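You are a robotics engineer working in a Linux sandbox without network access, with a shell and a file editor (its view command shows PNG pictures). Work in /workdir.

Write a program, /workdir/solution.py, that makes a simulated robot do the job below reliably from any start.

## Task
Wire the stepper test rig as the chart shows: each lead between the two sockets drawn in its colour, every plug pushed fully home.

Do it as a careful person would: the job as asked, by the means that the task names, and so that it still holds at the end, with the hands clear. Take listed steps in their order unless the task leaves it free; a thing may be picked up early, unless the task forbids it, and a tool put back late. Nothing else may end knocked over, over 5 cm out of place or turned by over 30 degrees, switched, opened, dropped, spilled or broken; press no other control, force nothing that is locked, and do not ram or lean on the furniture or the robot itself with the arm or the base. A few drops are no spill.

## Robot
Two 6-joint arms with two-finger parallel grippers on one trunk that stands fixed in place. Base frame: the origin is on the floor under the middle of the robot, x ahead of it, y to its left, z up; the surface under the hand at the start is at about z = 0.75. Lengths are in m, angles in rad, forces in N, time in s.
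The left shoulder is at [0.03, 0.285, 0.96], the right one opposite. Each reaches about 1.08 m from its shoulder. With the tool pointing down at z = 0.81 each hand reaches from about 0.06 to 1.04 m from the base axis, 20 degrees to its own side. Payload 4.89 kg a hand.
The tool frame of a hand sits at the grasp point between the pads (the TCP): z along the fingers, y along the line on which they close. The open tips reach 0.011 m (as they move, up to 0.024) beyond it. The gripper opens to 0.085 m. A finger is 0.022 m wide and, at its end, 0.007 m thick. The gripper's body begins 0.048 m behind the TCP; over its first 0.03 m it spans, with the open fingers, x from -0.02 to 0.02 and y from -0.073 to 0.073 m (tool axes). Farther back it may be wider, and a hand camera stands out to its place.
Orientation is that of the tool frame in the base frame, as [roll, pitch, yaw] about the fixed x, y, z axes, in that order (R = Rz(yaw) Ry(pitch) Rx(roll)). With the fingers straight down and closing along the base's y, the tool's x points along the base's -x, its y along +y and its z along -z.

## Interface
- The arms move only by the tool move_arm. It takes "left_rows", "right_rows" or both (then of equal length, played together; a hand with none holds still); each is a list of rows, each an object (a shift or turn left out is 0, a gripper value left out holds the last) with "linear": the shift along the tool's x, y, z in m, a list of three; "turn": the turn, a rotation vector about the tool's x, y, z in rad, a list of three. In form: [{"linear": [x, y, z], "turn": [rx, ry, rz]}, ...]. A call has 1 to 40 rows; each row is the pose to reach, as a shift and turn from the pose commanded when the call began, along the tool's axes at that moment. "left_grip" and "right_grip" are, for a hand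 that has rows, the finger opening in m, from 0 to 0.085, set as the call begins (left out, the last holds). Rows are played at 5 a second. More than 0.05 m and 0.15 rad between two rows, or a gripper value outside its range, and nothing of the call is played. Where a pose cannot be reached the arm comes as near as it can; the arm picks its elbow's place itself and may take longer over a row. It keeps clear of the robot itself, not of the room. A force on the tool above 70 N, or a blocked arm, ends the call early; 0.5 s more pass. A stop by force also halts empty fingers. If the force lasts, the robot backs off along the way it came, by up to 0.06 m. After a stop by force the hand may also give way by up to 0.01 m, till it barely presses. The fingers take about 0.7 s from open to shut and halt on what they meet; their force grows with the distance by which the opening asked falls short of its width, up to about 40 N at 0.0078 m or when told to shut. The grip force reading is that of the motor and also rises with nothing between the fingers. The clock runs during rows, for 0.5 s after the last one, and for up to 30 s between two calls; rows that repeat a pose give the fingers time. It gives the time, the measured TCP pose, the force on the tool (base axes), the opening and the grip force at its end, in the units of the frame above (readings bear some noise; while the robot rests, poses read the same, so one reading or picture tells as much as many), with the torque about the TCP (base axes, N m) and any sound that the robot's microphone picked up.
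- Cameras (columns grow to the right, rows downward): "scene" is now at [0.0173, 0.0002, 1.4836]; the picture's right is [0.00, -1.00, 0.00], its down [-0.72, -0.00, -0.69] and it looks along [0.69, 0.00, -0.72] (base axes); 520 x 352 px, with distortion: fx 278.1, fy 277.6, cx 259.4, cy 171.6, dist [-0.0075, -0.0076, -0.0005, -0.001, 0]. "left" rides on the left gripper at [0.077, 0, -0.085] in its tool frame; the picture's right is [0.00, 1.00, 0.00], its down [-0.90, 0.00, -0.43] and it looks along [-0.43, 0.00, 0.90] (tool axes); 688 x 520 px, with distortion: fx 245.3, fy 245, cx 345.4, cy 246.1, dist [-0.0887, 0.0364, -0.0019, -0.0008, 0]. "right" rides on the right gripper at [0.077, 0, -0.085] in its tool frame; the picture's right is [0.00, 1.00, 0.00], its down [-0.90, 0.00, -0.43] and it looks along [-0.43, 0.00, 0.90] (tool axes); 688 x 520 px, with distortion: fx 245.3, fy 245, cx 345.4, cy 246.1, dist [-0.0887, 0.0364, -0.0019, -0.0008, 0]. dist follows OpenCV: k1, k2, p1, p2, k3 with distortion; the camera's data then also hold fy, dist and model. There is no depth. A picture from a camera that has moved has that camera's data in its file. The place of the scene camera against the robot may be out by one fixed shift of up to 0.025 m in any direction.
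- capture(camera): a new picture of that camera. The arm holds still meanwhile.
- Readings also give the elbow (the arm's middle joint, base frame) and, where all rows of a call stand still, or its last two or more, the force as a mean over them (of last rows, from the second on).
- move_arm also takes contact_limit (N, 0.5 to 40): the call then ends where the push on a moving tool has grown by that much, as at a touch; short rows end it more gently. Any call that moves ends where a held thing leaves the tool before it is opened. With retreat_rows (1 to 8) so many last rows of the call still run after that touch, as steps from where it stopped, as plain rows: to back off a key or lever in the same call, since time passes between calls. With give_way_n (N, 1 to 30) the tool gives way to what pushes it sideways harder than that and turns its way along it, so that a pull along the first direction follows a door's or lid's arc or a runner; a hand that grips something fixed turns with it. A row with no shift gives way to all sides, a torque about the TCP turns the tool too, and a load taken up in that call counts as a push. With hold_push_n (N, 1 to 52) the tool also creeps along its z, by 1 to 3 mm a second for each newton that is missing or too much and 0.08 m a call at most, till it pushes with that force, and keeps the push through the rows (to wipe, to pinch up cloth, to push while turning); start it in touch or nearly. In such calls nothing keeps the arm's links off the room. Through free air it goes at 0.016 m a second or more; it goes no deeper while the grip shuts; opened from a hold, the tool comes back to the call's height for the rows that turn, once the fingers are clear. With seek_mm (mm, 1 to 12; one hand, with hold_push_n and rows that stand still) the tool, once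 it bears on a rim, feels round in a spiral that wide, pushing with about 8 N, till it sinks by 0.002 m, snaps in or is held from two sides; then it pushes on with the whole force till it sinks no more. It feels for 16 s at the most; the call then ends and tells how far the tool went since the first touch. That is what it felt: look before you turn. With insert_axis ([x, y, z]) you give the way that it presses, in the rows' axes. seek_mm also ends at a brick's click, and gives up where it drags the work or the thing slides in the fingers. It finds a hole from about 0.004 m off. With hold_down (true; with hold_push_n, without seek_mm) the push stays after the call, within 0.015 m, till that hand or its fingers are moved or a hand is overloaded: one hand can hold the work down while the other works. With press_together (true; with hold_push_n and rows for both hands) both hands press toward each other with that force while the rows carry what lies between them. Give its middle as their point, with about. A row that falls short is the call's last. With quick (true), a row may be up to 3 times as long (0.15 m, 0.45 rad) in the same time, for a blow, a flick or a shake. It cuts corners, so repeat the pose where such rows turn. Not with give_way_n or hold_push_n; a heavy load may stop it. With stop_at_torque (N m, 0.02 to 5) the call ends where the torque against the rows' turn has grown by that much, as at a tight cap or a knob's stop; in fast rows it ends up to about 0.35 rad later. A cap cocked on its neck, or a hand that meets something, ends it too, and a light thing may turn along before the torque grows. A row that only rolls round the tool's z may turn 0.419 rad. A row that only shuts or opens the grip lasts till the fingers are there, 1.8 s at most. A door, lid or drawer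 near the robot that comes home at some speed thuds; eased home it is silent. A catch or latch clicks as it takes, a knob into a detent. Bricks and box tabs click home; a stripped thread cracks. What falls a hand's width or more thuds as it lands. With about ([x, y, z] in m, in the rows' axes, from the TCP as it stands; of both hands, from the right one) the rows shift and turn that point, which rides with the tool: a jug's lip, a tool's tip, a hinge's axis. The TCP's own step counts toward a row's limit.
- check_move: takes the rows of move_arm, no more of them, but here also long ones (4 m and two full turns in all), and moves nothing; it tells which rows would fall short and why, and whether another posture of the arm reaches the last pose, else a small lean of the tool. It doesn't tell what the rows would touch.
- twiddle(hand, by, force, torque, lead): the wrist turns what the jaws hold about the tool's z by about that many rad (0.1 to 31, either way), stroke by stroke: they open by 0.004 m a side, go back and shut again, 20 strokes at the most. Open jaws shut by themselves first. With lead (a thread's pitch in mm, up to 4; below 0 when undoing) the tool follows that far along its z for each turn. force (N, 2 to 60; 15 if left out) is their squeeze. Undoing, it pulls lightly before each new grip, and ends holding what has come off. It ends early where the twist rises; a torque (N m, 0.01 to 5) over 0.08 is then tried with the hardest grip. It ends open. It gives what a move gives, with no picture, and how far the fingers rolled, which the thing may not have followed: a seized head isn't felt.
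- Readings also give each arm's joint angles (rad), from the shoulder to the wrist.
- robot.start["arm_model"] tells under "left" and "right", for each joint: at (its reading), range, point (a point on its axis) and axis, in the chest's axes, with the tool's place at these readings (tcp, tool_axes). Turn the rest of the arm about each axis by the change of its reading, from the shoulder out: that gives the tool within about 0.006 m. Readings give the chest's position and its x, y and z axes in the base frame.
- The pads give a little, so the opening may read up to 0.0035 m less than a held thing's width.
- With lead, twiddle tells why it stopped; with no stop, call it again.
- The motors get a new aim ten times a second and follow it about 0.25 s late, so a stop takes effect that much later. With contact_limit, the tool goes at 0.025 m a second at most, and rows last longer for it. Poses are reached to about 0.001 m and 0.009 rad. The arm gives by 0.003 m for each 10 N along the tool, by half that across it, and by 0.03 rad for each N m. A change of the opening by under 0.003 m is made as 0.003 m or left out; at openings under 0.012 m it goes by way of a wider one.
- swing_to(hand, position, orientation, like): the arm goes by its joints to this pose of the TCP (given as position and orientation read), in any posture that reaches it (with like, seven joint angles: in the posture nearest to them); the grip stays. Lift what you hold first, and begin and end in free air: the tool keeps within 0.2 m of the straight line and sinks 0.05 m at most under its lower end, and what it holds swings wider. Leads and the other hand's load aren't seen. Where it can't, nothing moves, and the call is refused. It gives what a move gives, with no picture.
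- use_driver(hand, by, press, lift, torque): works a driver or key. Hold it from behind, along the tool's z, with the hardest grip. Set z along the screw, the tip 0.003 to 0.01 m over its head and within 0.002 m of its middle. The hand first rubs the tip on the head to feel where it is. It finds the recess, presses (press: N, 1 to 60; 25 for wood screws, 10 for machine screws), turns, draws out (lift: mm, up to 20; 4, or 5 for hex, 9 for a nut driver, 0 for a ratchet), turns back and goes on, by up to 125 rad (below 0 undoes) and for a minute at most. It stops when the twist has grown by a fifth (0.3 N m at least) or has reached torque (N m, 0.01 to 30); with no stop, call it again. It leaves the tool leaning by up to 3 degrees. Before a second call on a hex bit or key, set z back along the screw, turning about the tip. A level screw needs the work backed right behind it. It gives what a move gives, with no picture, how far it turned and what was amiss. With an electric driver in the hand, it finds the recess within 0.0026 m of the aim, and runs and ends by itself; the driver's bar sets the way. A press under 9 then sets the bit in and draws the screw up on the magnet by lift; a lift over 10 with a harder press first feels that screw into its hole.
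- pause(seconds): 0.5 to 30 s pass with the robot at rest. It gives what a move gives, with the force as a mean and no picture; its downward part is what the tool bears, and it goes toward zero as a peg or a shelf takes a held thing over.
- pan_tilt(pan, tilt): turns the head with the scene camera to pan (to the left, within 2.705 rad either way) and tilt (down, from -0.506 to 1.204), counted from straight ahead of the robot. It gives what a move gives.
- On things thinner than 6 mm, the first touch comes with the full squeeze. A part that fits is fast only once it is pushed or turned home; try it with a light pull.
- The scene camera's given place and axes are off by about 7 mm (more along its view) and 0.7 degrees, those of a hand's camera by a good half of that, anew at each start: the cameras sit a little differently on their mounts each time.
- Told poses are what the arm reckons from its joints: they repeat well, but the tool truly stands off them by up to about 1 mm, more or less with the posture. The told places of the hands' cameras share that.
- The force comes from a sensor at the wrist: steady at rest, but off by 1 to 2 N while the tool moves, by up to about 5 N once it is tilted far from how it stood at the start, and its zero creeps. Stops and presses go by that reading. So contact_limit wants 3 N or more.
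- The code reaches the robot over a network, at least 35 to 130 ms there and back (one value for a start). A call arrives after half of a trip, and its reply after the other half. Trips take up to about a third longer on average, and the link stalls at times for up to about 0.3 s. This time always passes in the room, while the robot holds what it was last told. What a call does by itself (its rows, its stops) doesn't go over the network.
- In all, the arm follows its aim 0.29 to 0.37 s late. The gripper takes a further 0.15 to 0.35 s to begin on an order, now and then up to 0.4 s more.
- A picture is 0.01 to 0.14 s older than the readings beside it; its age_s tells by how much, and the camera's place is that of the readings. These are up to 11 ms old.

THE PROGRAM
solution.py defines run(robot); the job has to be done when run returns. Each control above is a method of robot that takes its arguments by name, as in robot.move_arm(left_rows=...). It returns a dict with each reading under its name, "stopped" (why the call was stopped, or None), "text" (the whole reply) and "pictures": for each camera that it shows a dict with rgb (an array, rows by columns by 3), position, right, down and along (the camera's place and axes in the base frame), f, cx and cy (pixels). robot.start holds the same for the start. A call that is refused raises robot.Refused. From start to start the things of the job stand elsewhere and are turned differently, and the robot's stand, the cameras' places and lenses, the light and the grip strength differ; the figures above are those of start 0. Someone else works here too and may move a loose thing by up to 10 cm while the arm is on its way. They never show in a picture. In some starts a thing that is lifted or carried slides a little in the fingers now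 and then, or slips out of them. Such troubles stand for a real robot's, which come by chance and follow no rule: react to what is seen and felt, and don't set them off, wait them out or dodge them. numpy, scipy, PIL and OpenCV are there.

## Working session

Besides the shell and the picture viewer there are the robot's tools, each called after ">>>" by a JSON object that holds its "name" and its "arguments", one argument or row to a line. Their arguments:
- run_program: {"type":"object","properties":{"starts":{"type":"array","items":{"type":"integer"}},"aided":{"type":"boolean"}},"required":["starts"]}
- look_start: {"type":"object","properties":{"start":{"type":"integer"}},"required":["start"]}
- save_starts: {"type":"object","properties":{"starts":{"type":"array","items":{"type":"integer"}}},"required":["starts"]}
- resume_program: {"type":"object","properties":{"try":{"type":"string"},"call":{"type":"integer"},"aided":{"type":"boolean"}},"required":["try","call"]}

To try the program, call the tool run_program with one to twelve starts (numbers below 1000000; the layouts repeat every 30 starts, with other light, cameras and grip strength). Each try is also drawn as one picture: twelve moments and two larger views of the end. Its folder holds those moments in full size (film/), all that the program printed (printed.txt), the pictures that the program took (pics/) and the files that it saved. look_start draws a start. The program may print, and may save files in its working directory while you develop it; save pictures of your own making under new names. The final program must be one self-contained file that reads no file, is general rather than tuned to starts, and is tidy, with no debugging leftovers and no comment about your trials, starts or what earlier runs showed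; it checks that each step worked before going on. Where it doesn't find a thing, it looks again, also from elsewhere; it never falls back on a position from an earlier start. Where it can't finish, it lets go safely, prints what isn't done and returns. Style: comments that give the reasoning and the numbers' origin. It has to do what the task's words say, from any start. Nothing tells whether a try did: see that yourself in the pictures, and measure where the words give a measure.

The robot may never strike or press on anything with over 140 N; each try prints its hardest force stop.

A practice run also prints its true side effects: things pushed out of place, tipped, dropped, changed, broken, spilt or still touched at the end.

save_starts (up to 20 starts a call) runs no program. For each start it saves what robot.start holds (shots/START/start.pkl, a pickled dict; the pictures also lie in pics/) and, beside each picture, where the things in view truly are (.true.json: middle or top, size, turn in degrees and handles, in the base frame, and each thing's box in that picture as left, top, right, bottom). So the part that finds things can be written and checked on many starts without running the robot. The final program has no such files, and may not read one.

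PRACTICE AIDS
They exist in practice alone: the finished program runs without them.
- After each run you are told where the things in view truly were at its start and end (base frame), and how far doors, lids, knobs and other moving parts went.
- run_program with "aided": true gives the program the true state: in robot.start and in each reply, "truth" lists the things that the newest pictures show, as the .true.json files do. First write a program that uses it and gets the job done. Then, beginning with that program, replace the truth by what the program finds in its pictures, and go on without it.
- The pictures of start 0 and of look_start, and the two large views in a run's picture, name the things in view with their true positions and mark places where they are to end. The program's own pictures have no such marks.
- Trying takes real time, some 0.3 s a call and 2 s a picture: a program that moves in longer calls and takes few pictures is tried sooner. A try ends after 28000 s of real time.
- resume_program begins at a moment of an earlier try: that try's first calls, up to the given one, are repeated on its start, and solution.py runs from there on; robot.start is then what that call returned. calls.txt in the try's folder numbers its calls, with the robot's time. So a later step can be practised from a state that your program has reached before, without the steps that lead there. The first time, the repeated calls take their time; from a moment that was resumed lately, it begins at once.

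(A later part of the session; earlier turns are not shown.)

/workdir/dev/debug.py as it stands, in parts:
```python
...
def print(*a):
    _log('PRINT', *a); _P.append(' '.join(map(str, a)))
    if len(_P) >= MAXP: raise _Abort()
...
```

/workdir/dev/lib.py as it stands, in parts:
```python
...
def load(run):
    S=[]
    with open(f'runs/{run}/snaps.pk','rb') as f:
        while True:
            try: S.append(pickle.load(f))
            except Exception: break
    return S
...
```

```bash
cd /workdir && cat src/p5_job.py; cat dev/debug.py dev/build.sh dev/l.sh dev/lib.py dev/m.py dev/t8.py dev/t9.py; ls runs
```

```text
# ---------------------------------------------------------------- the job

# target is a socket's number or a place on the mat; partner is the lead's other plug, if the
# cord has to be swung round it.
Move = namedtuple("Move", "colour plug target partner")


def first_found(attempts, what):
    for result in attempts:
        if result is not None:
            return result
    raise Trouble(f"cannot find {what}")


class Job:
    def __init__(self, robot):
        self.robot, self.hand = robot, Hand(robot, "right")
        self.mat = self.rig = self.chart = None
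        self.home = set()
        # How far to the left of their measured places the sockets turned out to be.
        self.felt = []
        # Where the TCP is on the held plug: (behind its middle, above its axis), or None.
        self.hold = None

    # ------------------------------------------------------------ survey

    def scene_views(self):
        yield View(self.robot.start["pictures"]["scene"])
        for pan, tilt in ((0.0, 0.8), (-0.4, 0.8), (0.4, 0.8), (0.0, 1.1), (0.0, 0.5)):
            self.robot.pan_tilt(pan=pan, tilt=tilt)
            yield View(self.robot.capture(camera="scene")["pictures"]["scene"])

    def survey(self):
        """Find the mat, read the chart, and measure the rig."""
        hand = self.hand
        # The right arm reaches every socket, so the left one only has to keep out of its way.
        Hand(self.robot, "left").travel((np.array([0.40, 0.62, 1.12]), tool_axes(0, 0)))
        self.mat = mat = first_found((find_mat(view, 0.06) for view in self.scene_views()), "the mat")
        ahead, left = mat.axes
        # The rig stands about 0.2 m beyond the mat's middle, and the chart 0.2 m behind that.
        row = mat.middle + 0.19 * ahead + (SOCKET_Z - MAT_Z) * UP
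        chart = mat.middle + 0.41 * ahead + 0.275 * UP
        shifts = ((0.0, 0.0), (0.03, 0.0), (0.03, 0.06), (0.03, -0.06), (0.08, 0.0))
        self.chart = first_found((read_chart(hand.look(camera_pose(
            chart + aside * left, mat.yaw, 0.84, 0.29 + back, 0.14))) for back, aside in shifts), "the chart")
        self.rig, hand.mount = first_found(
            (self.measure_rig(row + aside * left, 0.22 + back) for back, aside in shifts), "the sockets")
        self.mat = first_found((find_mat(hand.look((mat.middle + 0.06 * ahead + height * UP, tool_axes(mat.yaw, 0))),
                                         0.02) for height in (0.26, 0.32)), "the mat")

    def measure_rig(self, row, distance):
        """The rig's pose and the camera's mount from a front view and five more, or None."""
        front = self.hand.look(camera_pose(row, self.mat.yaw, 0.73, distance, 0.21))
        rig = spot_rig(front)
        if rig is None:
            return None
        # Views from both sides and from above, mirrored so that their errors cancel.
        others = [self.hand.look(camera_pose(rig.middle + aside * rig.left, rig.yaw + turn, tilt, 0.23, 0.21))
                  for aside, turn, tilt in ((-0.15, 0.55, 0.45), (-0.15, -0.55, 0.45), (0.0, 0.0, 0.25),
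                                            (0.15, 0.55, 0.45), (0.15, -0.55, 0.45))]
        return calibrate([front] + others, rig)

    def overview(self, aside=0.0, height=0.27):
        """A plan of the table from the panel to its near edge."""
        rig = self.rig
        view = self.hand.look((rig.at(aside, 0.135, MAT_Z + height), tool_axes(rig.yaw, 0)), grip=OPENING)
        self.mat = find_mat(view, 0.012) or self.mat
        return Plan(view, rig, self.mat, rig.at(aside, 0.19, MAT_Z), 0.19, 0.40, 0.001)

    def loose_plugs(self, colour, plan):
        """The plugs of this lead that are not home, from left to right."""
        count = len(self.empty(colour))
        plugs = plan.plugs(colour, count)
        for aside in (0.0, 0.2, -0.2):
            if len(plugs) >= count:
                break
            plugs += [new for new in self.overview(aside, 0.18).plugs(colour, count)
                      if all(np.linalg.norm(new.middle - old.middle) > 0.012 for old in plugs)]
        if len(plugs) < count:
            raise Trouble(f"cannot find a {colour} plug")
        plugs = sorted(plugs, key=lambda plug: -plug.score)[:count]
        return sorted(plugs, key=lambda plug: -self.rig.aside(plug.middle))

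    # ------------------------------------------------------------ handling one plug

    def holding(self, middle, yaw):
        """The hand's pose that puts the held plug at this pose."""
        behind, above = self.hold or (GRASP_BEHIND, GRASP_ABOVE)
        return middle - behind * heading(yaw) + above * UP, tool_axes(yaw, TILT)

    def held_middle(self, yaw):
        behind, above = self.hold
        return self.hand.position + behind * heading(yaw) - above * UP

    def check_hold(self):
        # The pads give by up to 3.5 mm; a cord caught beside the plug would add 4 mm.
        if not 0.0095 < self.hand.width < 0.0140:
            raise Trouble("the plug is not in the fingers")

    def clears_rig(self, position, axes):
        """Whether the hand at this pose keeps 5 mm from the rig's boxes."""
        points = position + HAND_OUTLINE @ axes.T
        return not np.any((self.rig.before(points) < 0.005) & (points[:, 2] < BOX_TOP_Z + 0.005)
                          & (abs(self.rig.aside(points)) < RIG_HALF_LENGTH + 0.005))

    def pick(self, colour, expected):
        """Look closely at a loose plug and take hold of it. Returns it as found."""
        hand, rig = self.hand, self.rig
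        position, axes = camera_pose(expected.middle, rig.yaw, TILT, 0.17, 0.30)
        view = hand.look((position - rig.inward * max(0.06 - rig.before(position), 0), axes))
        plan = Plan(view, rig, self.mat, expected.middle, 0.07, 0.07, 0.0005)
        near = [plug for plug in plan.plugs(colour, 2) if np.linalg.norm(plug.middle - expected.middle) < 0.015]
        if not near:
            raise Trouble(f"the {colour} plug is no longer there")
        plug = min(near, key=lambda plug: np.linalg.norm(plug.middle - expected.middle))
        position, axes = self.holding(plug.middle, plug.yaw)
        if not self.clears_rig(position, axes):
            raise Trouble("the plug lies too near the rig")
        clutter = plan.clutter(plug)
        opening = next((opening for opening in (OPENING, NARROW_OPENING)
                        if plan.finger_room(clutter, plug.middle, plug.yaw, BODY_HALF_WIDTH, opening)), None)
        if opening is None:
            raise Trouble("there is no room for the fingers")
        hand.travel((position + 0.06 * UP, axes), (position + 0.02 * UP, axes), grip=opening)
        hand.move((position, axes), contact_limit=6)
        above = hand.position[2] - plug.middle[2]
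        if above > GRASP_ABOVE + 0.003:
            raise Trouble("something lies under the fingers")
        hand.grip(0.0)
        self.check_hold()
        self.hold = (plug.middle - hand.position) @ heading(plug.yaw), above
        return plug

    def carry(self, middle, lowest, partner=None):
        """Bring the held plug over to middle, turning it to face the rig and keeping it at the
        height lowest or more. Round a loose partner it swings in an arc like a skipping rope's,
        which lifts the cord over the neighbouring plugs instead of ploughing through them."""
        hand = self.hand
        yaw = np.arctan2(-hand.axes[1, 0], -hand.axes[0, 0])
        start, poses = self.held_middle(yaw), []
        for part in np.linspace(0, 1, 6):
            point = start + part * (middle - start)
            point[2] = lowest
            if partner is not None:
                point[2] = max(lowest, partner[2] + np.sqrt(max(ARC ** 2 - np.sum((point - partner)[:2] ** 2), 0)))
            poses.append(self.holding(point, yaw + part * wrapped(self.rig.yaw - yaw)))
        hand.travel(*poses, self.holding(middle, self.rig.yaw), step=0.03)
        self.check_hold()

    def let_go(self):
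        """Open the fingers, and draw them off along their own length."""
        hand, self.hold = self.hand, None
        hand.grip(OPENING)
        hand.move(hand.shifted(-0.07 * hand.axes[:, 2]), step=0.025)

    def lay_down(self, middle, partner=None):
        self.carry(middle + 0.012 * UP, middle[2] + 0.03, partner)
        self.hand.move(self.holding(middle, self.rig.yaw), contact_limit=6)
        self.let_go()

    def mouth(self, socket):
        """Where a plug's middle is when its pin is about to enter this socket."""
        rig = self.rig
        return rig.at(SOCKET_LEFT[socket] + np.median(self.felt[-5:] or [0.0]), TIP, SOCKET_Z)

    def depth(self):
        """How far the held plug's pin has gone past the sockets' mouths."""
        return TIP - self.rig.before(self.held_middle(self.rig.yaw))

    def push(self, depth, limit):
        """Push the held plug toward this depth until the force has grown by limit, then take the
        load off the arm, or the fingers would spring against the panel when they open."""
        hand, inward = self.hand, self.rig.inward
        hand.move(hand.shifted((depth - self.depth()) * inward), step=0.004, contact_limit=limit)
        load = (self.unloaded - hand.force) @ inward
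        if load > 3:
            hand.move(hand.shifted(-load / STIFFNESS * inward))

    def regrip(self, socket):
        """A plug that has scraped over the rim sits askew in the fingers, and jams. Let go of it,
        so that the socket straightens it, and take it again with the hand right in line."""
        hand, rig = self.hand, self.rig
        hand.grip(NARROW_OPENING)
        hand.move(hand.shifted((SOCKET_Z + GRASP_ABOVE - hand.position[2]) * UP))
        hand.grip(0.0)
        self.check_hold()
        self.hold = self.hold[0], hand.position[2] - SOCKET_Z
        hand.move(hand.shifted((hand.force - self.unloaded) @ rig.left / (2 * STIFFNESS) * rig.left))

    def plug_in(self, socket, partner=None):
        hand, rig = self.hand, self.rig
        # The plug passes over those already home, and comes down 10 mm short of the panel.
        self.carry(self.mouth(socket) - 0.010 * rig.inward, SOCKET_Z + 0.035, partner)
        hand.travel(self.holding(self.mouth(socket) - 0.006 * rig.inward, rig.yaw))
        self.unloaded = hand.force
        hand.heard.clear()
        # In line, the pin slides in with 4 to 8 N; more than that means it has met the rim.
        self.push(0.011, 9)
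        if self.depth() < 0.007:
            hand.play([{"linear": [0.0, 0.0, 0.0]}] * 2, hold_push_n=11, seek_mm=5,
                      insert_axis=(rig.inward @ hand.axes).tolist())
            if self.depth() > 0.007:
                self.regrip(socket)
        # It snaps home at about 14 N. From about 22 N on the whole rig begins to slide.
        for limit in (19, 21, 25):
            if "snap" in hand.heard or self.depth() < 0.007:
                break
            if limit > 19:
                self.regrip(socket)
            self.push(PIN + 0.008, limit)
        if "snap" not in hand.heard:
            hand.move(hand.shifted(-(self.depth() + 0.010) * rig.inward), step=0.01)
            raise Trouble(f"the plug did not snap into {SOCKET_NAMES[socket]}")
        self.home.add(socket)
        self.felt.append(rig.aside(hand.position) - SOCKET_LEFT[socket])
        self.let_go()

    def recover(self):
        """After a failed step: lay down what is still held, and get the hand clear."""
        hand = self.hand
        try:
            if self.hold is not None:
                self.check_hold()
                self.lay_down(self.taken_from)
                return
        except Trouble:
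            pass
        self.let_go()

    # ------------------------------------------------------------ choosing the next move

    def empty(self, colour):
        return [socket for socket in self.chart[colour] if socket not in self.home]

    def back_row(self, aside):
        """The place in the back row at this offset. It stays 0.035 m inside the mat's near edge,
        so that the plugs outweigh the loop of cord that hangs over the table's."""
        place = self.rig.at(aside, BACK_ROW, MAT_Z)
        short = 0.035 - MAT_SIZE[0] / 2 - self.mat.offset(place)[0]
        return self.mat.resting(place + max(short, 0) * self.rig.inward)

    def free_place(self, plan, colour, start, end):
        """The first place in the back row, going from offset start to end, where the fingers
        have room and no other lead lies. None if there is none."""
        foreign = plan.foreign(colour)
        for room, aside in product((0.06, 0.03), np.linspace(start, end, int(abs(end - start) / 0.005) + 1)):
            place = self.back_row(aside)
            area = grid(place - 0.005 * self.rig.inward, self.rig.inward, self.rig.left, 0.025, room, 0.002)
            if abs(self.mat.offset(place)[1]) < MAT_SIZE[1] / 2 and plan.values(foreign, area).mean() < 0.01:
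                return place
        return None

    def in_the_way(self, colour, plan):
        """A loose plug of another lead that this one would hang over, and that lead's colour."""
        rig, ends = self.rig, SOCKET_LEFT[list(self.chart[colour])]
        for other in self.chart:
            if other == colour or not self.empty(other):
                continue
            plugs = plan.plugs(other, len(self.empty(other)))
            asides = [rig.aside(plug.middle) for plug in plugs]
            if not any(ends.min() - 0.035 < aside < ends.max() + 0.035 for aside in asides):
                continue
            for plug, aside in zip(plugs, asides):
                if rig.before(plug.middle) < rig.before(self.back_row(aside)) - 0.03:
                    return other, plug
        return None

    def next_move(self, colour, plan):
        """The move that brings this lead on.

        The lead keeps its U shape throughout: its left plug stays on the left and goes into
        the left socket, for a cord that is crossed over kinks up and shoves its neighbours.
        """
        rig, empty = self.rig, self.empty(colour)
        blocker = self.in_the_way(colour, plan) if len(empty) == 2 else None
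        if blocker:
            return Move(*blocker, self.back_row(rig.aside(blocker[1].middle)), None)
        plugs = self.loose_plugs(colour, plan)
        if len(plugs) == 1:
            return Move(colour, plugs[0], empty[0], None)
        asides, wanted = [rig.aside(plug.middle) for plug in plugs], SOCKET_LEFT[empty]
        # For each plug, if it went in now: how far it would be from the other, and on which side.
        spans = [np.linalg.norm(rig.sockets[empty[i]] - BODY_HALF * rig.inward - plugs[1 - i].middle) for i in (0, 1)]
        uncrossed = [wanted[0] - asides[1] > 0.04, asides[0] - wanted[1] > 0.04]
        span, first = min((spans[i] if uncrossed[i] else np.inf, i) for i in (0, 1))
        if span < SPAN:
            return Move(colour, plugs[first], empty[first], plugs[1 - first].middle)
        # Too far: walk. The leading plug steps ahead, if possible past the other's socket; when
        # it can get no farther, the trailing one closes up.
        way = np.sign(wanted.mean() - np.mean(asides))
        lead, trail = (0, 1) if way > 0 else (1, 0)
        goal = way * min(way * wanted[trail] + 0.07, way * asides[trail] + STRIDE)
        for i, farthest in ((lead, goal), (trail, asides[lead] - way * 0.07)):
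            if way * (farthest - asides[i]) > 0.05:
                place = self.free_place(plan, colour, farthest, asides[i] + way * 0.05)
                if place is not None:
                    return Move(colour, plugs[i], place, None)
        # No room to walk: the leading plug goes in and draws the other a little after it.
        return Move(colour, plugs[lead], empty[lead], plugs[trail].middle)

    def wire(self, colour):
        """Move plugs until both of this lead's are home, or too much has gone wrong."""
        troubles = 0
        for _ in range(20):
            if not self.empty(colour) or troubles > 5:
                return
            try:
                move = self.next_move(colour, self.overview())
                self.taken_from = self.pick(move.colour, move.plug).middle
                if isinstance(move.target, int):
                    self.plug_in(move.target, move.partner)
                else:
                    self.lay_down(move.target, move.partner)
            except Trouble as trouble:
                print(f"{colour} lead: {trouble}")
                troubles += 1
                self.recover()

    def order(self):
        """The leads from the middle of the mat outward, for the outer ones walk through the
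        lanes that the inner ones leave. Of two equally far out, the one nearer its sockets."""
        plan = self.overview()
        asides = {colour: np.mean([self.rig.aside(plug.middle) for plug in self.loose_plugs(colour, plan)])
                  for colour in self.chart}
        lanes = sorted(asides, key=asides.get)
        return sorted(lanes, key=lambda colour: (abs(2 * lanes.index(colour) + 1 - len(lanes)),
                                                 abs(SOCKET_LEFT[list(self.chart[colour])].mean() - asides[colour])))

    def work(self):
        self.survey()
        order = self.order()
        for _ in range(2):
            for colour in order:
                self.wire(colour)
        self.overview()


def run(robot):
    job = Job(robot)
    job.work()
    print("home:", len(job.home))


# ======================= development wrapper (not part of the final program)
import pickle as _pk, time as _tm, traceback as _tb, builtins as _bi, os as _os
class _Abort(BaseException): pass
MAXP = 4; _P = []; _LOG = open('log.txt', 'w'); _N = [0, 0.0, 0]; _JOB = [None]
def _f(x):
    if isinstance(x, Plug): return f'Plug({_f(x.middle)},{np.degrees(x.yaw):.0f}deg,{x.score:.2f})'
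    if isinstance(x, np.ndarray) and x.shape == (3,):
        r = _JOB[0].rig
        return f'[u{r.aside(x)*1000:.0f} d{r.before(x)*1000:.0f} z{x[2]*1000:.0f}]' if r else str(x.round(4))
    if isinstance(x, (list, tuple)): return '(' + ','.join(map(_f, x)) + ')'
    if isinstance(x, (str, int, float, type(None), set, dict)): return str(x)
    return type(x).__name__
def _log(*a): _LOG.write(f'c{_N[0]} t{_N[1]:.0f} ' + ' '.join(map(str, a)) + '\n'); _LOG.flush()
def print(*a):
    _log('PRINT', *a); _P.append(' '.join(map(str, a)))
    if len(_P) >= MAXP: raise _Abort()
class _Proxy:
    def __init__(s, robot): s.r = robot; s.start = robot.start; s.Refused = robot.Refused
    def __getattr__(s, name):
        fn = getattr(s.r, name)
        def call(**kw):
            r = fn(**kw); _N[0] += 1; _N[1] = r.get('time_s', _N[1]); j = _JOB[0]
            if name == 'capture':
                d = dict(r['pictures'][kw['camera']]); ok, b = cv2.imencode('.png', np.ascontiguousarray(d.pop('rgb')[:, :, ::-1]))
                d.update(png=b.tobytes(), p=j.hand.position, R=j.hand.axes, w=j.hand.width, truth=r.get('truth'), call=_N[0], mount=j.hand.mount,
                         rig=j.rig and (j.rig.middle, j.rig.yaw), mat=j.mat and (j.mat.middle, j.mat.yaw), home=set(j.home))
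                with open('snaps.pk', 'ab') as f: _pk.dump(d, f)
                _log('  pic', _N[2]); _N[2] += 1
            elif 'right_position' in r:
                p = np.array(r['right_position']); F = np.array(r['right_ft_force'])
                pos = f'u{j.rig.aside(p)*1000:.1f} d{j.rig.before(p)*1000:.1f} z{p[2]*1000:.1f}' if j.rig else p.round(4)
                _log('  .', name[:4], len(kw.get('right_rows', [])), {k[:9]: v for k, v in kw.items() if 'rows' not in k and 'axis' not in k} or '', pos, 'F', F.round(1), f"w{r['right_width']*1000:.1f}",
                     f"g{r['right_finger_force']:.0f}", r['stopped'] or '', *re.findall(r'heard:.*', r['text']), *(re.findall(r'(?:seek|note).*', r['text'])))
            return r
        return call
def _wrap(name):
    fn = getattr(Job, name)
    def g(self, *a, **k):
        if name in ('plug_in', 'lay_down', 'recover', 'wire', 'reseat', 'drag'): _log(name.upper(), _f(a))
        r = fn(self, *a, **k)
        if r is not None: _log(name, _f(a), '->', _f(r), *(['hold', np.round(np.array(self.hold) * 1000, 1)] if name == 'pick' else []))
        if name == 'survey': _log('rig', self.rig.middle.round(4), np.degrees(self.rig.yaw).round(2), 'mat', self.mat.middle.round(4), np.degrees(self.mat.yaw).round(2), 'mount', (self.hand.mount * 1000).round(1), self.chart)
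        return r
    setattr(Job, name, g)
for _n in 'survey order next_move pick plug_in lay_down recover wire loose_plugs inspect reseat drag doubtful'.split():
    if hasattr(Job, _n): _wrap(_n)
_init = Job.__init__
def _i(self, robot): _init(self, robot); _JOB[0] = self
Job.__init__ = _i
_run = run
def run(robot):
    try: _run(_Proxy(robot))
    except _Abort: _JOB[0].recover(); _JOB[0].overview()
    except Exception: _log(_tb.format_exc()); raise
    _bi.print(f'home {len(_JOB[0].home)} prints {len(_P)}', _P[-1][:150] if _P else '')
#!/bin/bash
cd /workdir
cat src/p[0-9]*.py > final.py
if [ "$1" = final ]; then cp final.py solution.py; else cat final.py dev/debug.py $1 > solution.py; fi
python3 -m py_compile solution.py && wc -l final.py
#!/bin/bash
# l.sh run from to : the log between two calls, shortened
awk -v a=$2 -v b=$3 '{n=substr($1,2)+0; if(n>=a&&n<=b)print}' /workdir/runs/$1/log.txt | sed -E "s/stopped in row/stop/; s/\(right hand\):? ?//; s/the force on the tool changed by as much as was asked//; s/; the commanded pose (is now the measured one|now lies on the row's line, as far along as the tool got)//; s/ +\. move//; s/ z762//g; s/Plug//g; s/,Plan//; s/ t[0-9]+ / /; s/'//g; s/right_gri/g/; s/contact_l/cl/" | cut -c1-${4:-150}
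import pickle,glob,sys,time
exec(''.join(open(f).read() for f in sorted(glob.glob('src/p[0-9]*.py'))))
np.set_printoptions(precision=2,suppress=True,linewidth=200)
def load(run):
    S=[]
    with open(f'runs/{run}/snaps.pk','rb') as f:
        while True:
            try: S.append(pickle.load(f))
            except Exception: break
    return S
def rgb(s): return cv2.imdecode(np.frombuffer(s['png'],np.uint8),1)[:,:,::-1]
def view(s): return View(dict(s,rgb=rgb(s)),s['mount'])
def rig_of(s): return Rig(*s['rig'])
def mat_of(s): return Mat(s['mat'][0][:2],s['mat'][1])
COL={'red':(0,0,255),'orange':(0,140,255),'yellow':(0,255,255),'green':(0,200,0),'blue':(255,60,0),'black':(255,0,255),'white':(255,255,255)}
def show(plan):
    a=np.nan_to_num(plan.view.sample(plan.view.rgb,plan.points))[:,:,::-1]
    b=sum(plan.share[n][...,None]*np.array(c) for n,c in COL.items())+30*plan.seen[...,None]
    return np.clip(np.hstack([a,b]),0,255).astype(np.uint8)
def sheet(ims,cols,out='v/a.png'):
    o=[np.ascontiguousarray(i) for i in ims]; h=max(i.shape[0] for i in o); w=max(i.shape[1] for i in o)
    o=[cv2.copyMakeBorder(i,0,h-i.shape[0],0,w-i.shape[1],0) for i in o]
    while len(o)%cols: o.append(np.zeros_like(o[0]))
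    cv2.imwrite(out,np.vstack([np.hstack(o[i:i+cols]) for i in range(0,len(o),cols)]))
def crop(s,tag,w=500,rows=(0,330),gain=True):
    im=rgb(s)[rows[0]:rows[1],:,::-1].astype(np.float32)
    if gain: im=np.clip(im*min(2.2,220/np.percentile(im,99)),0,255)
    im=cv2.resize(im.astype(np.uint8),None,fx=w/im.shape[1],fy=w/im.shape[1],interpolation=cv2.INTER_AREA)
    cv2.putText(im,tag,(4,im.shape[0]-6),0,0.55,(0,255,255),2); return im
exec(open('dev/lib.py').read())
# usage: m.py cols width run:idx,idx run:idx ...
ims=[]
for a in sys.argv[3:]:
    r,idx=a.split(':'); S=load(r)
    ims+=[crop(S[i],f"{r[9:]}#{i} c{S[i]['call']}",int(sys.argv[2])) for i in eval('['+idx+']')]
sheet(ims,int(sys.argv[1]))
exec(open('dev/lib.py').read())
# t8.py run:idx:u:d:colour ... close plans with the plugs found
ims=[]
for a in sys.argv[1:]:
    r,i,u,d,c=a.split(':'); s=load(r)[int(i)]; rig=rig_of(s); mat=mat_of(s)
    plan=Plan(view(s),rig,mat,rig.at(float(u)/1000,float(d)/1000,0.76),0.07,0.07,0.0005)
    im=show(plan).astype(np.float32); w=im.shape[1]//2; im[:,:w]*=min(2.5,200/np.percentile(im[:,:w],98)); im=np.clip(im,0,255).astype(np.uint8); o=[]
    for p in plan.plugs(c,2):
        o.append('u%.1f d%.1f %.0f s%.2f'%(rig.aside(p.middle)*1000,rig.before(p.middle)*1000,np.degrees(p.yaw-rig.yaw),p.score))
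        for part in plug_parts(p.middle,p.yaw): cv2.polylines(im,[cv2.convexHull(plan.pixels(part).round().astype(np.int32))],True,(255,255,0))
    print(a,o); ims.append(im)
sheet(ims,3)
exec(open('dev/lib.py').read())
# t9.py run:idx ... overview plans with the plugs found
ims=[]
for a in sys.argv[1:]:
    r,i=a.split(':'); s=load(r)[int(i)]; rig=rig_of(s); mat=mat_of(s)
    plan=Plan(view(s),rig,mat,rig.at(0,0.18,0.76),0.18,0.42,0.001)
    im=show(plan).astype(np.float32); w=im.shape[1]//2; im[:,:w]*=min(2.5,200/np.percentile(im[:,:w],98)); im=np.clip(im,0,255).astype(np.uint8); o=[]
    for c in COL:
      for p in plan.plugs(c,2):
        o.append('%s%.0f,%.0f,%.0f:%.2f'%(c[:3],rig.aside(p.middle)*1000,rig.before(p.middle)*1000,np.degrees(p.yaw-rig.yaw),p.score))
        for part in plug_parts(p.middle,p.yaw): cv2.polylines(im,[cv2.convexHull(plan.pixels(part).round().astype(np.int32))],True,(255,255,0))
    print(a,*o); ims.append(im)
sheet(ims,1)
003_start0
004_start0
005_start0
006_start0
007_start13
007_start17
007_start2
007_start20
007_start24
007_start8
008_start0
008_start1
008_start3
008_start4
009_start0
009_start1
009_start3
009_start4
009_start5
009_start6
```

```bash
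cd /workdir && dev/l.sh 009_start1 85 150 170; python3 dev/m.py 3 600 009_start0:7 009_start1:7 009_start3:7 009_start4:7 009_start5:7 009_start6:7; ls runs/009_start1; grep -c pic runs/009_start*/log.txt
```

```text
c85 15  u171.2 d49.0 z821.2 F [ 0.2 -0.1  0.3] w12.0 g44 
c86 1  u170.9 d44.7 z820.7 F [-0.3 -0.5 -0.1] w12.0 g44 
c87 5 {cl: 9} u171.5 d28.8 z820.6 F [-3.2  0.7  0. ] w12.0 g44 
c88 4 {cl: 19} u171.3 d21.2 z820.5 F [-2.4  0.3 -0.4] w12.0 g44 stop 4  heard: snap
c89 1 {g: 0.026} u170.4 d21.2 z820.7 F [-0.4 -0.1  0. ] w25.5 g0 
c90 3  u171.0 d38.9 z888.1 F [ 0.3 -0.4 -0.4] w25.5 g0 
c90 WIRE (white)
c91 6 {g: 0.026} u-0.2 d135.0 z1026.1 F [ 0.4  0.5 -0.5] w25.5 g0 
c92   pic 21
c92 next_move (white) -> (orange,([u-177 d81],-0deg,0.74),[u-177 d253],None)
c93 6  u-176.7 d60.6 z856.3 F [ 0.4  0.1 -0.4] w25.5 g0 
c94   pic 22
c95 2 {g: 0.026} u-175.8 d85.8 z803.1 F [-0.7 -0.2  0.5] w25.5 g0 
c96 1 {cl: 6} u-176.3 d86.4 z783.0 F [-0.5 -0.1  0. ] w25.5 g0 
c97 1 {g: 0.0} u-176.2 d86.6 z783.0 F [-0.2  0.   0. ] w12.0 g44 
c97 pick (orange,([u-177 d81],-0deg,0.74)) -> ([u-176 d79],-0deg,0.92) hold [ 7.7 21. ]
c97 LAY_DOWN ([u-177 d253],None)
c98 13  u-177.4 d253.3 z813.1 F [ 0.1 -0.4 -0.6] w12.0 g43 
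c98 PRINT white lead: the hand did not arrive (out of reach)
c98 RECOVER ()
c98 LAY_DOWN ([u-176 d79])
c99 12  u-176.6 d85.5 z795.3 F [-0.4 -0.2  0.4] w12.0 g44 
c100 1 {cl: 6} u-176.4 d87.5 z783.1 F [0.  0.1 0.2] w12.0 g44 
c101 1 {g: 0.026} u-176.4 d87.5 z783.1 F [0.3 0.  0.2] w25.5 g0 
c102 3  u-176.1 d105.1 z850.1 F [-0.2 -0.4 -0.6] w25.5 g0 
c103 6 {g: 0.026} u-0.5 d135.9 z1026.7 F [ 0.2 -0.1 -0.2] w25.5 g0 
c104   pic 23
c104 next_move (white) -> (orange,([u-177 d82],-0deg,0.74),[u-177 d252],None)
c105 6  u-176.2 d60.5 z855.1 F [-0.6  0.4  0.3] w25.5 g0 
c106   pic 24
c107 2 {g: 0.026} u-178.2 d86.7 z803.5 F [0.3 0.  0. ] w25.5 g0 
c108 1 {cl: 6} u-178.6 d86.7 z782.9 F [0.1 0.3 0.5] w25.5 g0 
c109 1 {g: 0.0} u-178.4 d86.8 z783.1 F [-0.1  0.4  0.7] w12.0 g44 
c109 pick (orange,([u-177 d82],-0deg,0.74)) -> ([u-178 d80],-1deg,0.92) hold [ 6.6 20.9]
c109 LAY_DOWN ([u-177 d252],None)
c110 12  u-177.5 d253.2 z813.2 F [ 0.6 -0.3 -0.4] w12.0 g44 
c110 PRINT white lead: the hand did not arrive (out of reach)
c110 RECOVER ()
c110 LAY_DOWN ([u-178 d80])
c111 12  u-178.5 d86.6 z794.6 F [ 0.3 -0.2 -0.1] w12.0 g44 
c112 1 {cl: 6} u-178.6 d87.0 z783.1 F [0.2 0.2 0.4] w12.0 g44 
c113 1 {g: 0.026} u-178.6 d87.0 z783.1 F [0.1 0.2 0.3] w25.5 g0 
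c114 3  u-178.1 d104.6 z850.1 F [ 0.2  0.  -0.4] w25.5 g0 
c115 6 {g: 0.026} u-0.2 d135.3 z1026.4 F [ 0.1  0.  -0.6] w25.5 g0 
c116   pic 25
c116 next_move (white) -> (orange,([u-134 d107],-10deg,0.73),[u-134 d254],None)
c117 5  u-133.1 d78.8 z855.5 F [-0.3  0.1  0.3] w25.5 g0 
c118   pic 26
c119 3 {g: 0.026} u-135.3 d112.2 z803.0 F [ 0.2 -0.6  0.3] w25.5 g0 
c120 1 {cl: 6} u-134.9 d111.8 z783.4 F [ 0.1 -0.2  0.4] w25.5 g0 
c121 1 {g: 0.0} u-134.9 d111.7 z783.3 F [ 0.1 -0.2  0.5] w12.0 g44 
c121 pick (orange,([u-134 d107],-10deg,0.73)) -> ([u-136 d105],-9deg,0.91) hold [ 6.6 21.4]
c121 LAY_DOWN ([u-134 d254],None)
c122 8  u-134.2 d259.8 z795.7 F [-0.2  0.   0. ] w12.0 g44 
c123 1 {cl: 6} u-133.9 d259.9 z783.4 F [-0.3  0.   0.4] w12.0 g44 
c124 1 {g: 0.026} u-133.9 d259.8 z783.4 F [-0.2  0.2  0.6] w25.5 g0 
c125 3  u-133.6 d278.2 z850.5 F [ 0.2  0.  -0.2] w25.5 g0 
c126 6 {g: 0.026} u-0.3 d135.2 z1026.4 F [0.5 0.1 0.4] w25.5 g0 
c127   pic 27
c127 next_move (white) -> (orange,([u-180 d89],-0deg,0.76),[u-180 d252],None)
c128 6  u-180.6 d60.8 z855.5 F [0.  0.2 0.7] w25.5 g0 
c129   pic 28
c130 2 {g: 0.026} u-179.4 d93.8 z803.8 F [ 0.1 -0.3  0.1] w25.5 g0 
c131 1 {cl: 6} u-179.8 d95.3 z782.6 F [-0.6 -0.3  0.4] w25.5 g0 
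c132 1 {g: 0.0} u-179.8 d95.2 z782.7 F [-0.1  0.1  0.7] w12.0 g44 
c132 pick (orange,([u-180 d89],-0deg,0.76)) -> ([u-180 d88],1deg,0.92) hold [ 7.5 20.6]
c132 LAY_DOWN ([u-180 d252],None)
c133 12  u-179.4 d250.5 z812.1 F [ 0.1  0.1 -0.7] w12.0 g44 
c133 PRINT white lead: the hand did not arrive (out of reach)
c133 RECOVER ()
c133 LAY_DOWN ([u-180 d88])
c134 12  u-179.3 d95.0 z794.1 F [-0.6  0.3 -0.2] w12.0 g44 
c135 1 {cl: 6} u-179.3 d95.1 z783.7 F [ 0.  -0.4  0.5] w12.0 g44 stop 1 
c136 1 {g: 0.026} u-179.4 d95.0 z783.7 F [ 0.1 -0.4  0.5] w25.5 g0 
c137 3  u-179.5 d113.6 z851.2 F [ 0.   0.  -0.4] w25.5 g0 
c138 6 {g: 0.026} u0.6 d135.0 z1025.7 F [-0.1  1.  -0.6] w25.5 g0 
c139   pic 29
c139 next_move (white) -> (orange,([u-182 d89],7deg,0.74),[u-182 d254],None)
c140 6  u-180.9 d60.4 z854.9 F [-0.1  0.2 -0.2] w25.5 g0 
c141   pic 30
c142 3 {g: 0.026} u-182.9 d95.1 z803.0 F [-0.2  0.1  0.6] w25.5 g0 
c143 1 {cl: 6} u-183.0 d95.1 z783.3 F [ 0.1 -0.3  0.2] w25.5 g0 
c144 1 {g: 0.0} u-183.0 d95.1 z783.4 F [0.  0.  0.9] w12.0 g44 
c144 pick (orange,([u-182 d89],7deg,0.74)) -> ([u-182 d88],8deg,0.92) hold [ 7.1 21.3]
c144 LAY_DOWN ([u-182 d254],None)
c145 12  u-181.6 d250.2 z813.2 F [ 0.2 -0.4  0.3] w12.0 g44 
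c145 PRINT white lead: the hand did not arrive (out of reach)
c145 RECOVER ()
c145 LAY_DOWN ([u-182 d88])
c146 12  u-182.7 d95.2 z796.0 F [ 0.  -0.1  0.3] w12.0 g44 
c147 1 {cl: 6} u-181.8 d95.3 z783.0 F [-0.8 -0.4  2.4] w12.0 g44 
c148 1 {g: 0.026} u-181.8 d95.4 z782.1 F [ 0.  -0.3  0.6] w25.5 g0 
c149 3  u-181.2 d113.2 z849.6 F [-0.3 -0.5 -0.4] w25.5 g0 
c150 6 {g: 0.026} u0.3 d134.7 z1026.5 F [ 0.3  0.3 -0.5] w25.5 g0 
calls.txt
film
film.png
log.txt
pics
printed.txt
snaps.pk
solution.py
runs/009_start0/log.txt:94
runs/009_start1/log.txt:43
runs/009_start3/log.txt:33
runs/009_start4/log.txt:57
runs/009_start5/log.txt:69
runs/009_start6/log.txt:114
```

View /workdir/v/a.png

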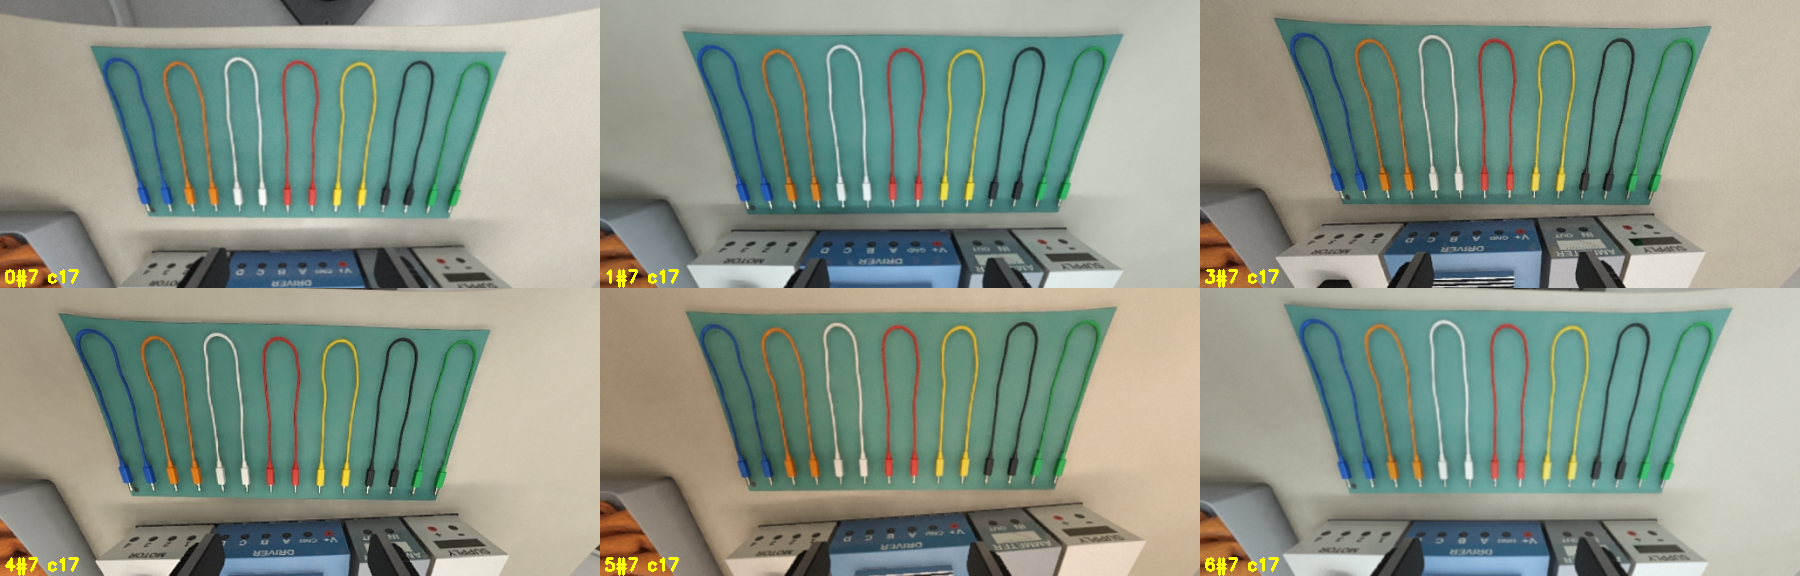

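```bash
cd /workdir && sed -n 95,100p runs/009_start1/calls.txt | cut -c1-600; grep " rig " runs/009_start*/log.txt | cut -c1-420; python3 - <<'E'
import pickle
s=pickle.load(open('shots/1/start.pkl','rb'))
print(s.keys())
import json
m=s['arm_model']['right']
for k,v in m.items(): print(k,v)
E
```

```text
95 148.6 s move_arm
96 150.2 s move_arm
97 151.6 s move_arm
98 154.7 s move_arm
99 157.7 s move_arm
100 158.9 s move_arm
runs/009_start0/log.txt:c17 t22 rig [ 0.7943 -0.1077  0.7999] 0.52 mat [ 0.5943 -0.1166  0.756 ] -0.94 mount [-0.6  3.2 -3.   3.9  4.9 -0.4] {'black': (0, 5), 'red': (1, 2), 'orange': (3, 4), 'yellow': (8, 11), 'green': (7, 12), 'blue': (6, 10), 'white': (9, 13)}
runs/009_start1/log.txt:c17 t21 rig [ 0.6195 -0.1351  0.7987] -0.17 mat [ 0.4568 -0.1233  0.756 ] -0.17 mount [-3.2 -1.8  5.   1.9  6.   6.3] {'black': (0, 5), 'red': (1, 2), 'orange': (3, 4), 'yellow': (8, 11), 'green': (7, 12), 'blue': (6, 10), 'white': (9, 13)}
runs/009_start3/log.txt:c17 t22 rig [ 0.7168 -0.2458  0.7984] 2.06 mat [ 0.5556 -0.2209  0.756 ] -0.06 mount [-2.1 -0.1 -4.5 -1.9  3.4  4.9] {'black': (0, 5), 'red': (1, 2), 'orange': (3, 4), 'yellow': (8, 11), 'green': (7, 12), 'blue': (6, 10), 'white': (9, 13)}
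runs/009_start4/log.txt:c17 t24 rig [ 0.6834 -0.1531  0.7998] 3.47 mat [ 0.5073 -0.1671  0.756 ] 0.11 mount [ 3.4  2.8 -4.2 -5.9  1.5 -3.6] {'black': (0, 5), 'red': (1, 2), 'orange': (3, 4), 'yellow': (8, 11), 'green': (7, 12), 'blue': (6, 10), 'white': (9, 13)}
runs/009_start5/log.txt:c17 t23 rig [ 0.638  -0.1946  0.7982] 4.28 mat [ 0.4548 -0.2191  0.756 ] -0.05 mount [ 1.2 -3.1 -9.5  0.4  3.2 -3.3] {'black': (0, 5), 'red': (1, 2), 'orange': (3, 4), 'yellow': (8, 11), 'green': (7, 12), 'blue': (6, 10), 'white': (9, 13)}
runs/009_start6/log.txt:c17 t21 rig [ 0.6787 -0.1936  0.7996] 0.74 mat [ 0.4938 -0.1644  0.756 ] 0.8 mount [ 1.9  2.1  2.5 -3.9  0.7  3.1] {'black': (0, 5), 'red': (1, 2), 'orange': (3, 4), 'yellow': (8, 11), 'green': (7, 12), 'blue': (6, 10), 'white': (9, 13)}
dict_keys(['stopped', 'text', 'time_s', 'left_position', 'left_orientation', 'left_ft_force', 'left_torque', 'left_width', 'left_finger_force', 'left_joint angles', 'left_elbow', 'right_position', 'right_orientation', 'right_ft_force', 'right_torque', 'right_width', 'right_finger_force', 'right_joint angles', 'right_elbow', 'chest position', 'chest axes', 'head pan, tilt', 'pictures', 'arm_model'])
at [0.02269, 0.16127, 0.0, 1.46712, 1.62752, 1.57237, 0.02147]
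range [[-2.96706, 2.96706], [-1.65806, 1.95477], [0.0, 0.0], [0.03491, 2.86234], [-1.15192, 4.76475], [-2.96706, 2.96706], [-3.05433, 3.05433]]
point [[0.06, -0.42, 0.0], [0.0569, -0.282, 0.0], [0.0569, -0.282, 0.0], [0.1281, -0.4115, 0.4195], [0.5193, -0.4026, 0.3969], [0.5165, -0.2756, 0.3969], [0.6163, -0.2735, 0.2968]]
axis [[0.0, 0.0, 1.0], [-0.0226, 0.9997, 0.0], [0.0, 0.0, 0.0], [-0.0226, 0.9997, 0.0], [0.0226, -0.9997, 0.0], [-0.9997, -0.0226, 0.001], [-0.0009, -0.0017, -1.0]]
slides [False, False, False, False, False, False, False]
tcp [0.6162, -0.2738, 0.1548]
tool_axes [[-1.0, -0.0012, 0.0009], [-0.0012, 1.0, -0.0017], [-0.0009, -0.0017, -1.0]]
```

```bash
cd /workdir && grep -v "  \. \|  pic" runs/009_start3/log.txt | cut -c1-170 | sed -n 2,40p; echo; grep -v "  \. \|  pic" runs/009_start4/log.txt | cut -c1-170 | tail -42
```

```text
c19 t24 loose_plugs (black,Plan) -> (Plug([u217 d69 z762],-0deg,0.62),Plug([u175 d71 z762],0deg,0.66))
c19 t24 loose_plugs (red,Plan) -> (Plug([u49 d77 z762],0deg,0.84),Plug([u7 d79 z762],-0deg,0.86))
c19 t24 loose_plugs (orange,Plan) -> (Plug([u-117 d83 z762],1deg,0.61),Plug([u-160 d85 z762],-1deg,0.68))
c19 t24 loose_plugs (yellow,Plan) -> (Plug([u133 d73 z762],-1deg,0.83),Plug([u91 d75 z762],0deg,0.85))
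c19 t24 loose_plugs (green,Plan) -> (Plug([u299 d68 z762],0deg,0.86),Plug([u259 d69 z762],2deg,0.89))
c19 t24 loose_plugs (blue,Plan) -> (Plug([u-202 d86 z762],-0deg,0.89),Plug([u-242 d88 z762],1deg,0.88))
c19 t24 loose_plugs (white,Plan) -> (Plug([u-34 d79 z762],0deg,0.79),Plug([u-76 d81 z762],-0deg,0.80))
c19 t24 order () -> (red,white,yellow,black,orange,blue,green)
c19 t24 WIRE (red)
c21 t30 next_move (red,Plan) -> (black,Plug([u177 d70 z762],2deg,0.65),[u177 d244 z762],None)
c26 t38 pick (black,Plug([u177 d70 z762],2deg,0.65)) -> Plug([u176 d71 z762],-0deg,0.87) hold [ 7.6 21.2]
c26 t38 LAY_DOWN ([u177 d244 z762],None)
c32 t47 next_move (red,Plan) -> (green,Plug([u257 d70 z762],1deg,0.89),[u257 d242 z762],None)
c37 t57 pick (green,Plug([u257 d70 z762],1deg,0.89)) -> Plug([u260 d68 z762],-1deg,0.91) hold [ 6.9 20.7]
c37 t57 LAY_DOWN ([u257 d242 z762],None)
c43 t67 next_move (red,Plan) -> (green,Plug([u296 d69 z762],-21deg,0.74),[u296 d240 z762],None)
c48 t77 pick (green,Plug([u296 d69 z762],-21deg,0.74)) -> Plug([u300 d68 z762],-21deg,0.93) hold [ 6.6 20.8]
c48 t77 LAY_DOWN ([u296 d240 z762],None)
c54 t87 next_move (red,Plan) -> (black,Plug([u212 d133 z762],-12deg,0.61),[u212 d244 z762],None)
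c59 t95 pick (black,Plug([u212 d133 z762],-12deg,0.61)) -> Plug([u215 d133 z762],-13deg,0.89) hold [ 6.7 20.6]
c59 t95 LAY_DOWN ([u212 d244 z762],None)
c65 t103 loose_plugs (red,Plan) -> (Plug([u49 d78 z762],1deg,0.86),Plug([u7 d79 z762],-0deg,0.84))
c65 t103 next_move (red,Plan) -> (red,Plug([u49 d78 z762],1deg,0.86),1,[u7 d79 z762])
c70 t114 pick (red,Plug([u49 d78 z762],1deg,0.86)) -> Plug([u50 d76 z762],-0deg,0.95) hold [ 7.3 21.1]
c70 t114 PLUG_IN (1,[u7 d79 z762])
c83 t138 loose_plugs (red,Plan) -> (Plug([u14 d69 z762],-49deg,0.81))
c83 t138 next_move (red,Plan) -> (red,Plug([u14 d69 z762],-49deg,0.81),2,None)
c85 t140 PRINT red lead: the plug lies too near the rig
c85 t140 RECOVER ()
c89 t144 loose_plugs (red,Plan) -> (Plug([u14 d69 z762],-49deg,0.81))
c89 t144 next_move (red,Plan) -> (red,Plug([u14 d69 z762],-49deg,0.81),2,None)
c91 t147 PRINT red lead: the plug lies too near the rig
c91 t147 RECOVER ()
c95 t151 loose_plugs (red,Plan) -> (Plug([u15 d69 z762],-49deg,0.82))
c95 t151 next_move (red,Plan) -> (red,Plug([u15 d69 z762],-49deg,0.82),2,None)
c97 t153 PRINT red lead: the plug lies too near the rig
c97 t153 RECOVER ()
c101 t157 loose_plugs (red,Plan) -> (Plug([u15 d69 z762],-49deg,0.80))
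c101 t157 next_move (red,Plan) -> (red,Plug([u15 d69 z762],-49deg,0.80),2,None)

c100 t165 WIRE (white)
c102 t167 next_move (white,Plan) -> (orange,Plug([u-197 d105 z762],0deg,0.82),[u-197 d255 z762],None)
c107 t174 pick (orange,Plug([u-197 d105 z762],0deg,0.82)) -> Plug([u-198 d106 z762],0deg,0.93) hold [ 7.1 21.1]
c107 t174 LAY_DOWN ([u-197 d255 z762],None)
c113 t182 next_move (white,Plan) -> (orange,Plug([u-155 d108 z762],0deg,0.80),[u-155 d255 z762],None)
c118 t190 pick (orange,Plug([u-155 d108 z762],0deg,0.80)) -> Plug([u-155 d108 z762],1deg,0.93) hold [ 7.1 21.3]
c118 t190 LAY_DOWN ([u-155 d255 z762],None)
c124 t198 next_move (white,Plan) -> (blue,Plug([u-239 d108 z762],0deg,0.90),[u-239 d255 z762],None)
c129 t208 pick (blue,Plug([u-239 d108 z762],0deg,0.90)) -> Plug([u-239 d108 z762],0deg,0.91) hold [ 7.3 21.6]
c129 t208 LAY_DOWN ([u-239 d255 z762],None)
c135 t216 next_move (white,Plan) -> (blue,Plug([u-280 d112 z762],2deg,0.91),[u-280 d255 z762],None)
c140 t226 pick (blue,Plug([u-280 d112 z762],2deg,0.91)) -> Plug([u-281 d112 z762],2deg,0.93) hold [ 7.1 20.6]
c140 t226 LAY_DOWN ([u-280 d255 z762],None)
c146 t236 loose_plugs (white,Plan) -> (Plug([u-72 d97 z762],-0deg,0.80),Plug([u-114 d100 z762],-0deg,0.82))
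c146 t236 next_move (white,Plan) -> (white,Plug([u-114 d100 z762],-0deg,0.82),13,[u-72 d97 z762])
c151 t246 pick (white,Plug([u-114 d100 z762],-0deg,0.82)) -> Plug([u-114 d99 z762],0deg,0.87) hold [ 6.8 21.2]
c151 t246 PLUG_IN (13,[u-72 d97 z762])
c159 t260 loose_plugs (white,Plan) -> (Plug([u-77 d84 z762],60deg,0.80))
c159 t260 next_move (white,Plan) -> (white,Plug([u-77 d84 z762],60deg,0.80),9,None)
c164 t268 pick (white,Plug([u-77 d84 z762],60deg,0.80)) -> Plug([u-77 d85 z762],61deg,0.90) hold [ 6.6 22. ]
c164 t268 PLUG_IN (9,None)
c172 t282 WIRE (yellow)
c174 t284 loose_plugs (yellow,Plan) -> (Plug([u96 d87 z762],-1deg,0.81),Plug([u55 d90 z762],-1deg,0.81))
c174 t284 next_move (yellow,Plan) -> (yellow,Plug([u55 d90 z762],-1deg,0.81),11,[u96 d87 z762])
c179 t292 pick (yellow,Plug([u55 d90 z762],-1deg,0.81)) -> Plug([u55 d89 z762],0deg,0.84) hold [ 7.1 21.4]
c179 t292 PLUG_IN (11,[u96 d87 z762])
c189 t308 loose_plugs (yellow,Plan) -> (Plug([u87 d75 z762],72deg,0.80))
c189 t308 next_move (yellow,Plan) -> (yellow,Plug([u87 d75 z762],72deg,0.80),8,None)
c191 t311 PRINT yellow lead: the plug lies too near the rig
c191 t311 RECOVER ()
c195 t315 loose_plugs (yellow,Plan) -> (Plug([u87 d75 z762],72deg,0.80))
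c195 t315 next_move (yellow,Plan) -> (yellow,Plug([u87 d75 z762],72deg,0.80),8,None)
c197 t317 PRINT yellow lead: the plug lies too near the rig
c197 t317 RECOVER ()
c201 t321 loose_plugs (yellow,Plan) -> (Plug([u87 d75 z762],71deg,0.81))
c201 t321 next_move (yellow,Plan) -> (yellow,Plug([u87 d75 z762],71deg,0.81),8,None)
c203 t324 PRINT yellow lead: the plug lies too near the rig
c203 t324 RECOVER ()
c207 t328 loose_plugs (yellow,Plan) -> (Plug([u87 d75 z762],71deg,0.81))
c207 t328 next_move (yellow,Plan) -> (yellow,Plug([u87 d75 z762],71deg,0.81),8,None)
c209 t330 PRINT yellow lead: the plug lies too near the rig
c209 t330 RECOVER ()
```

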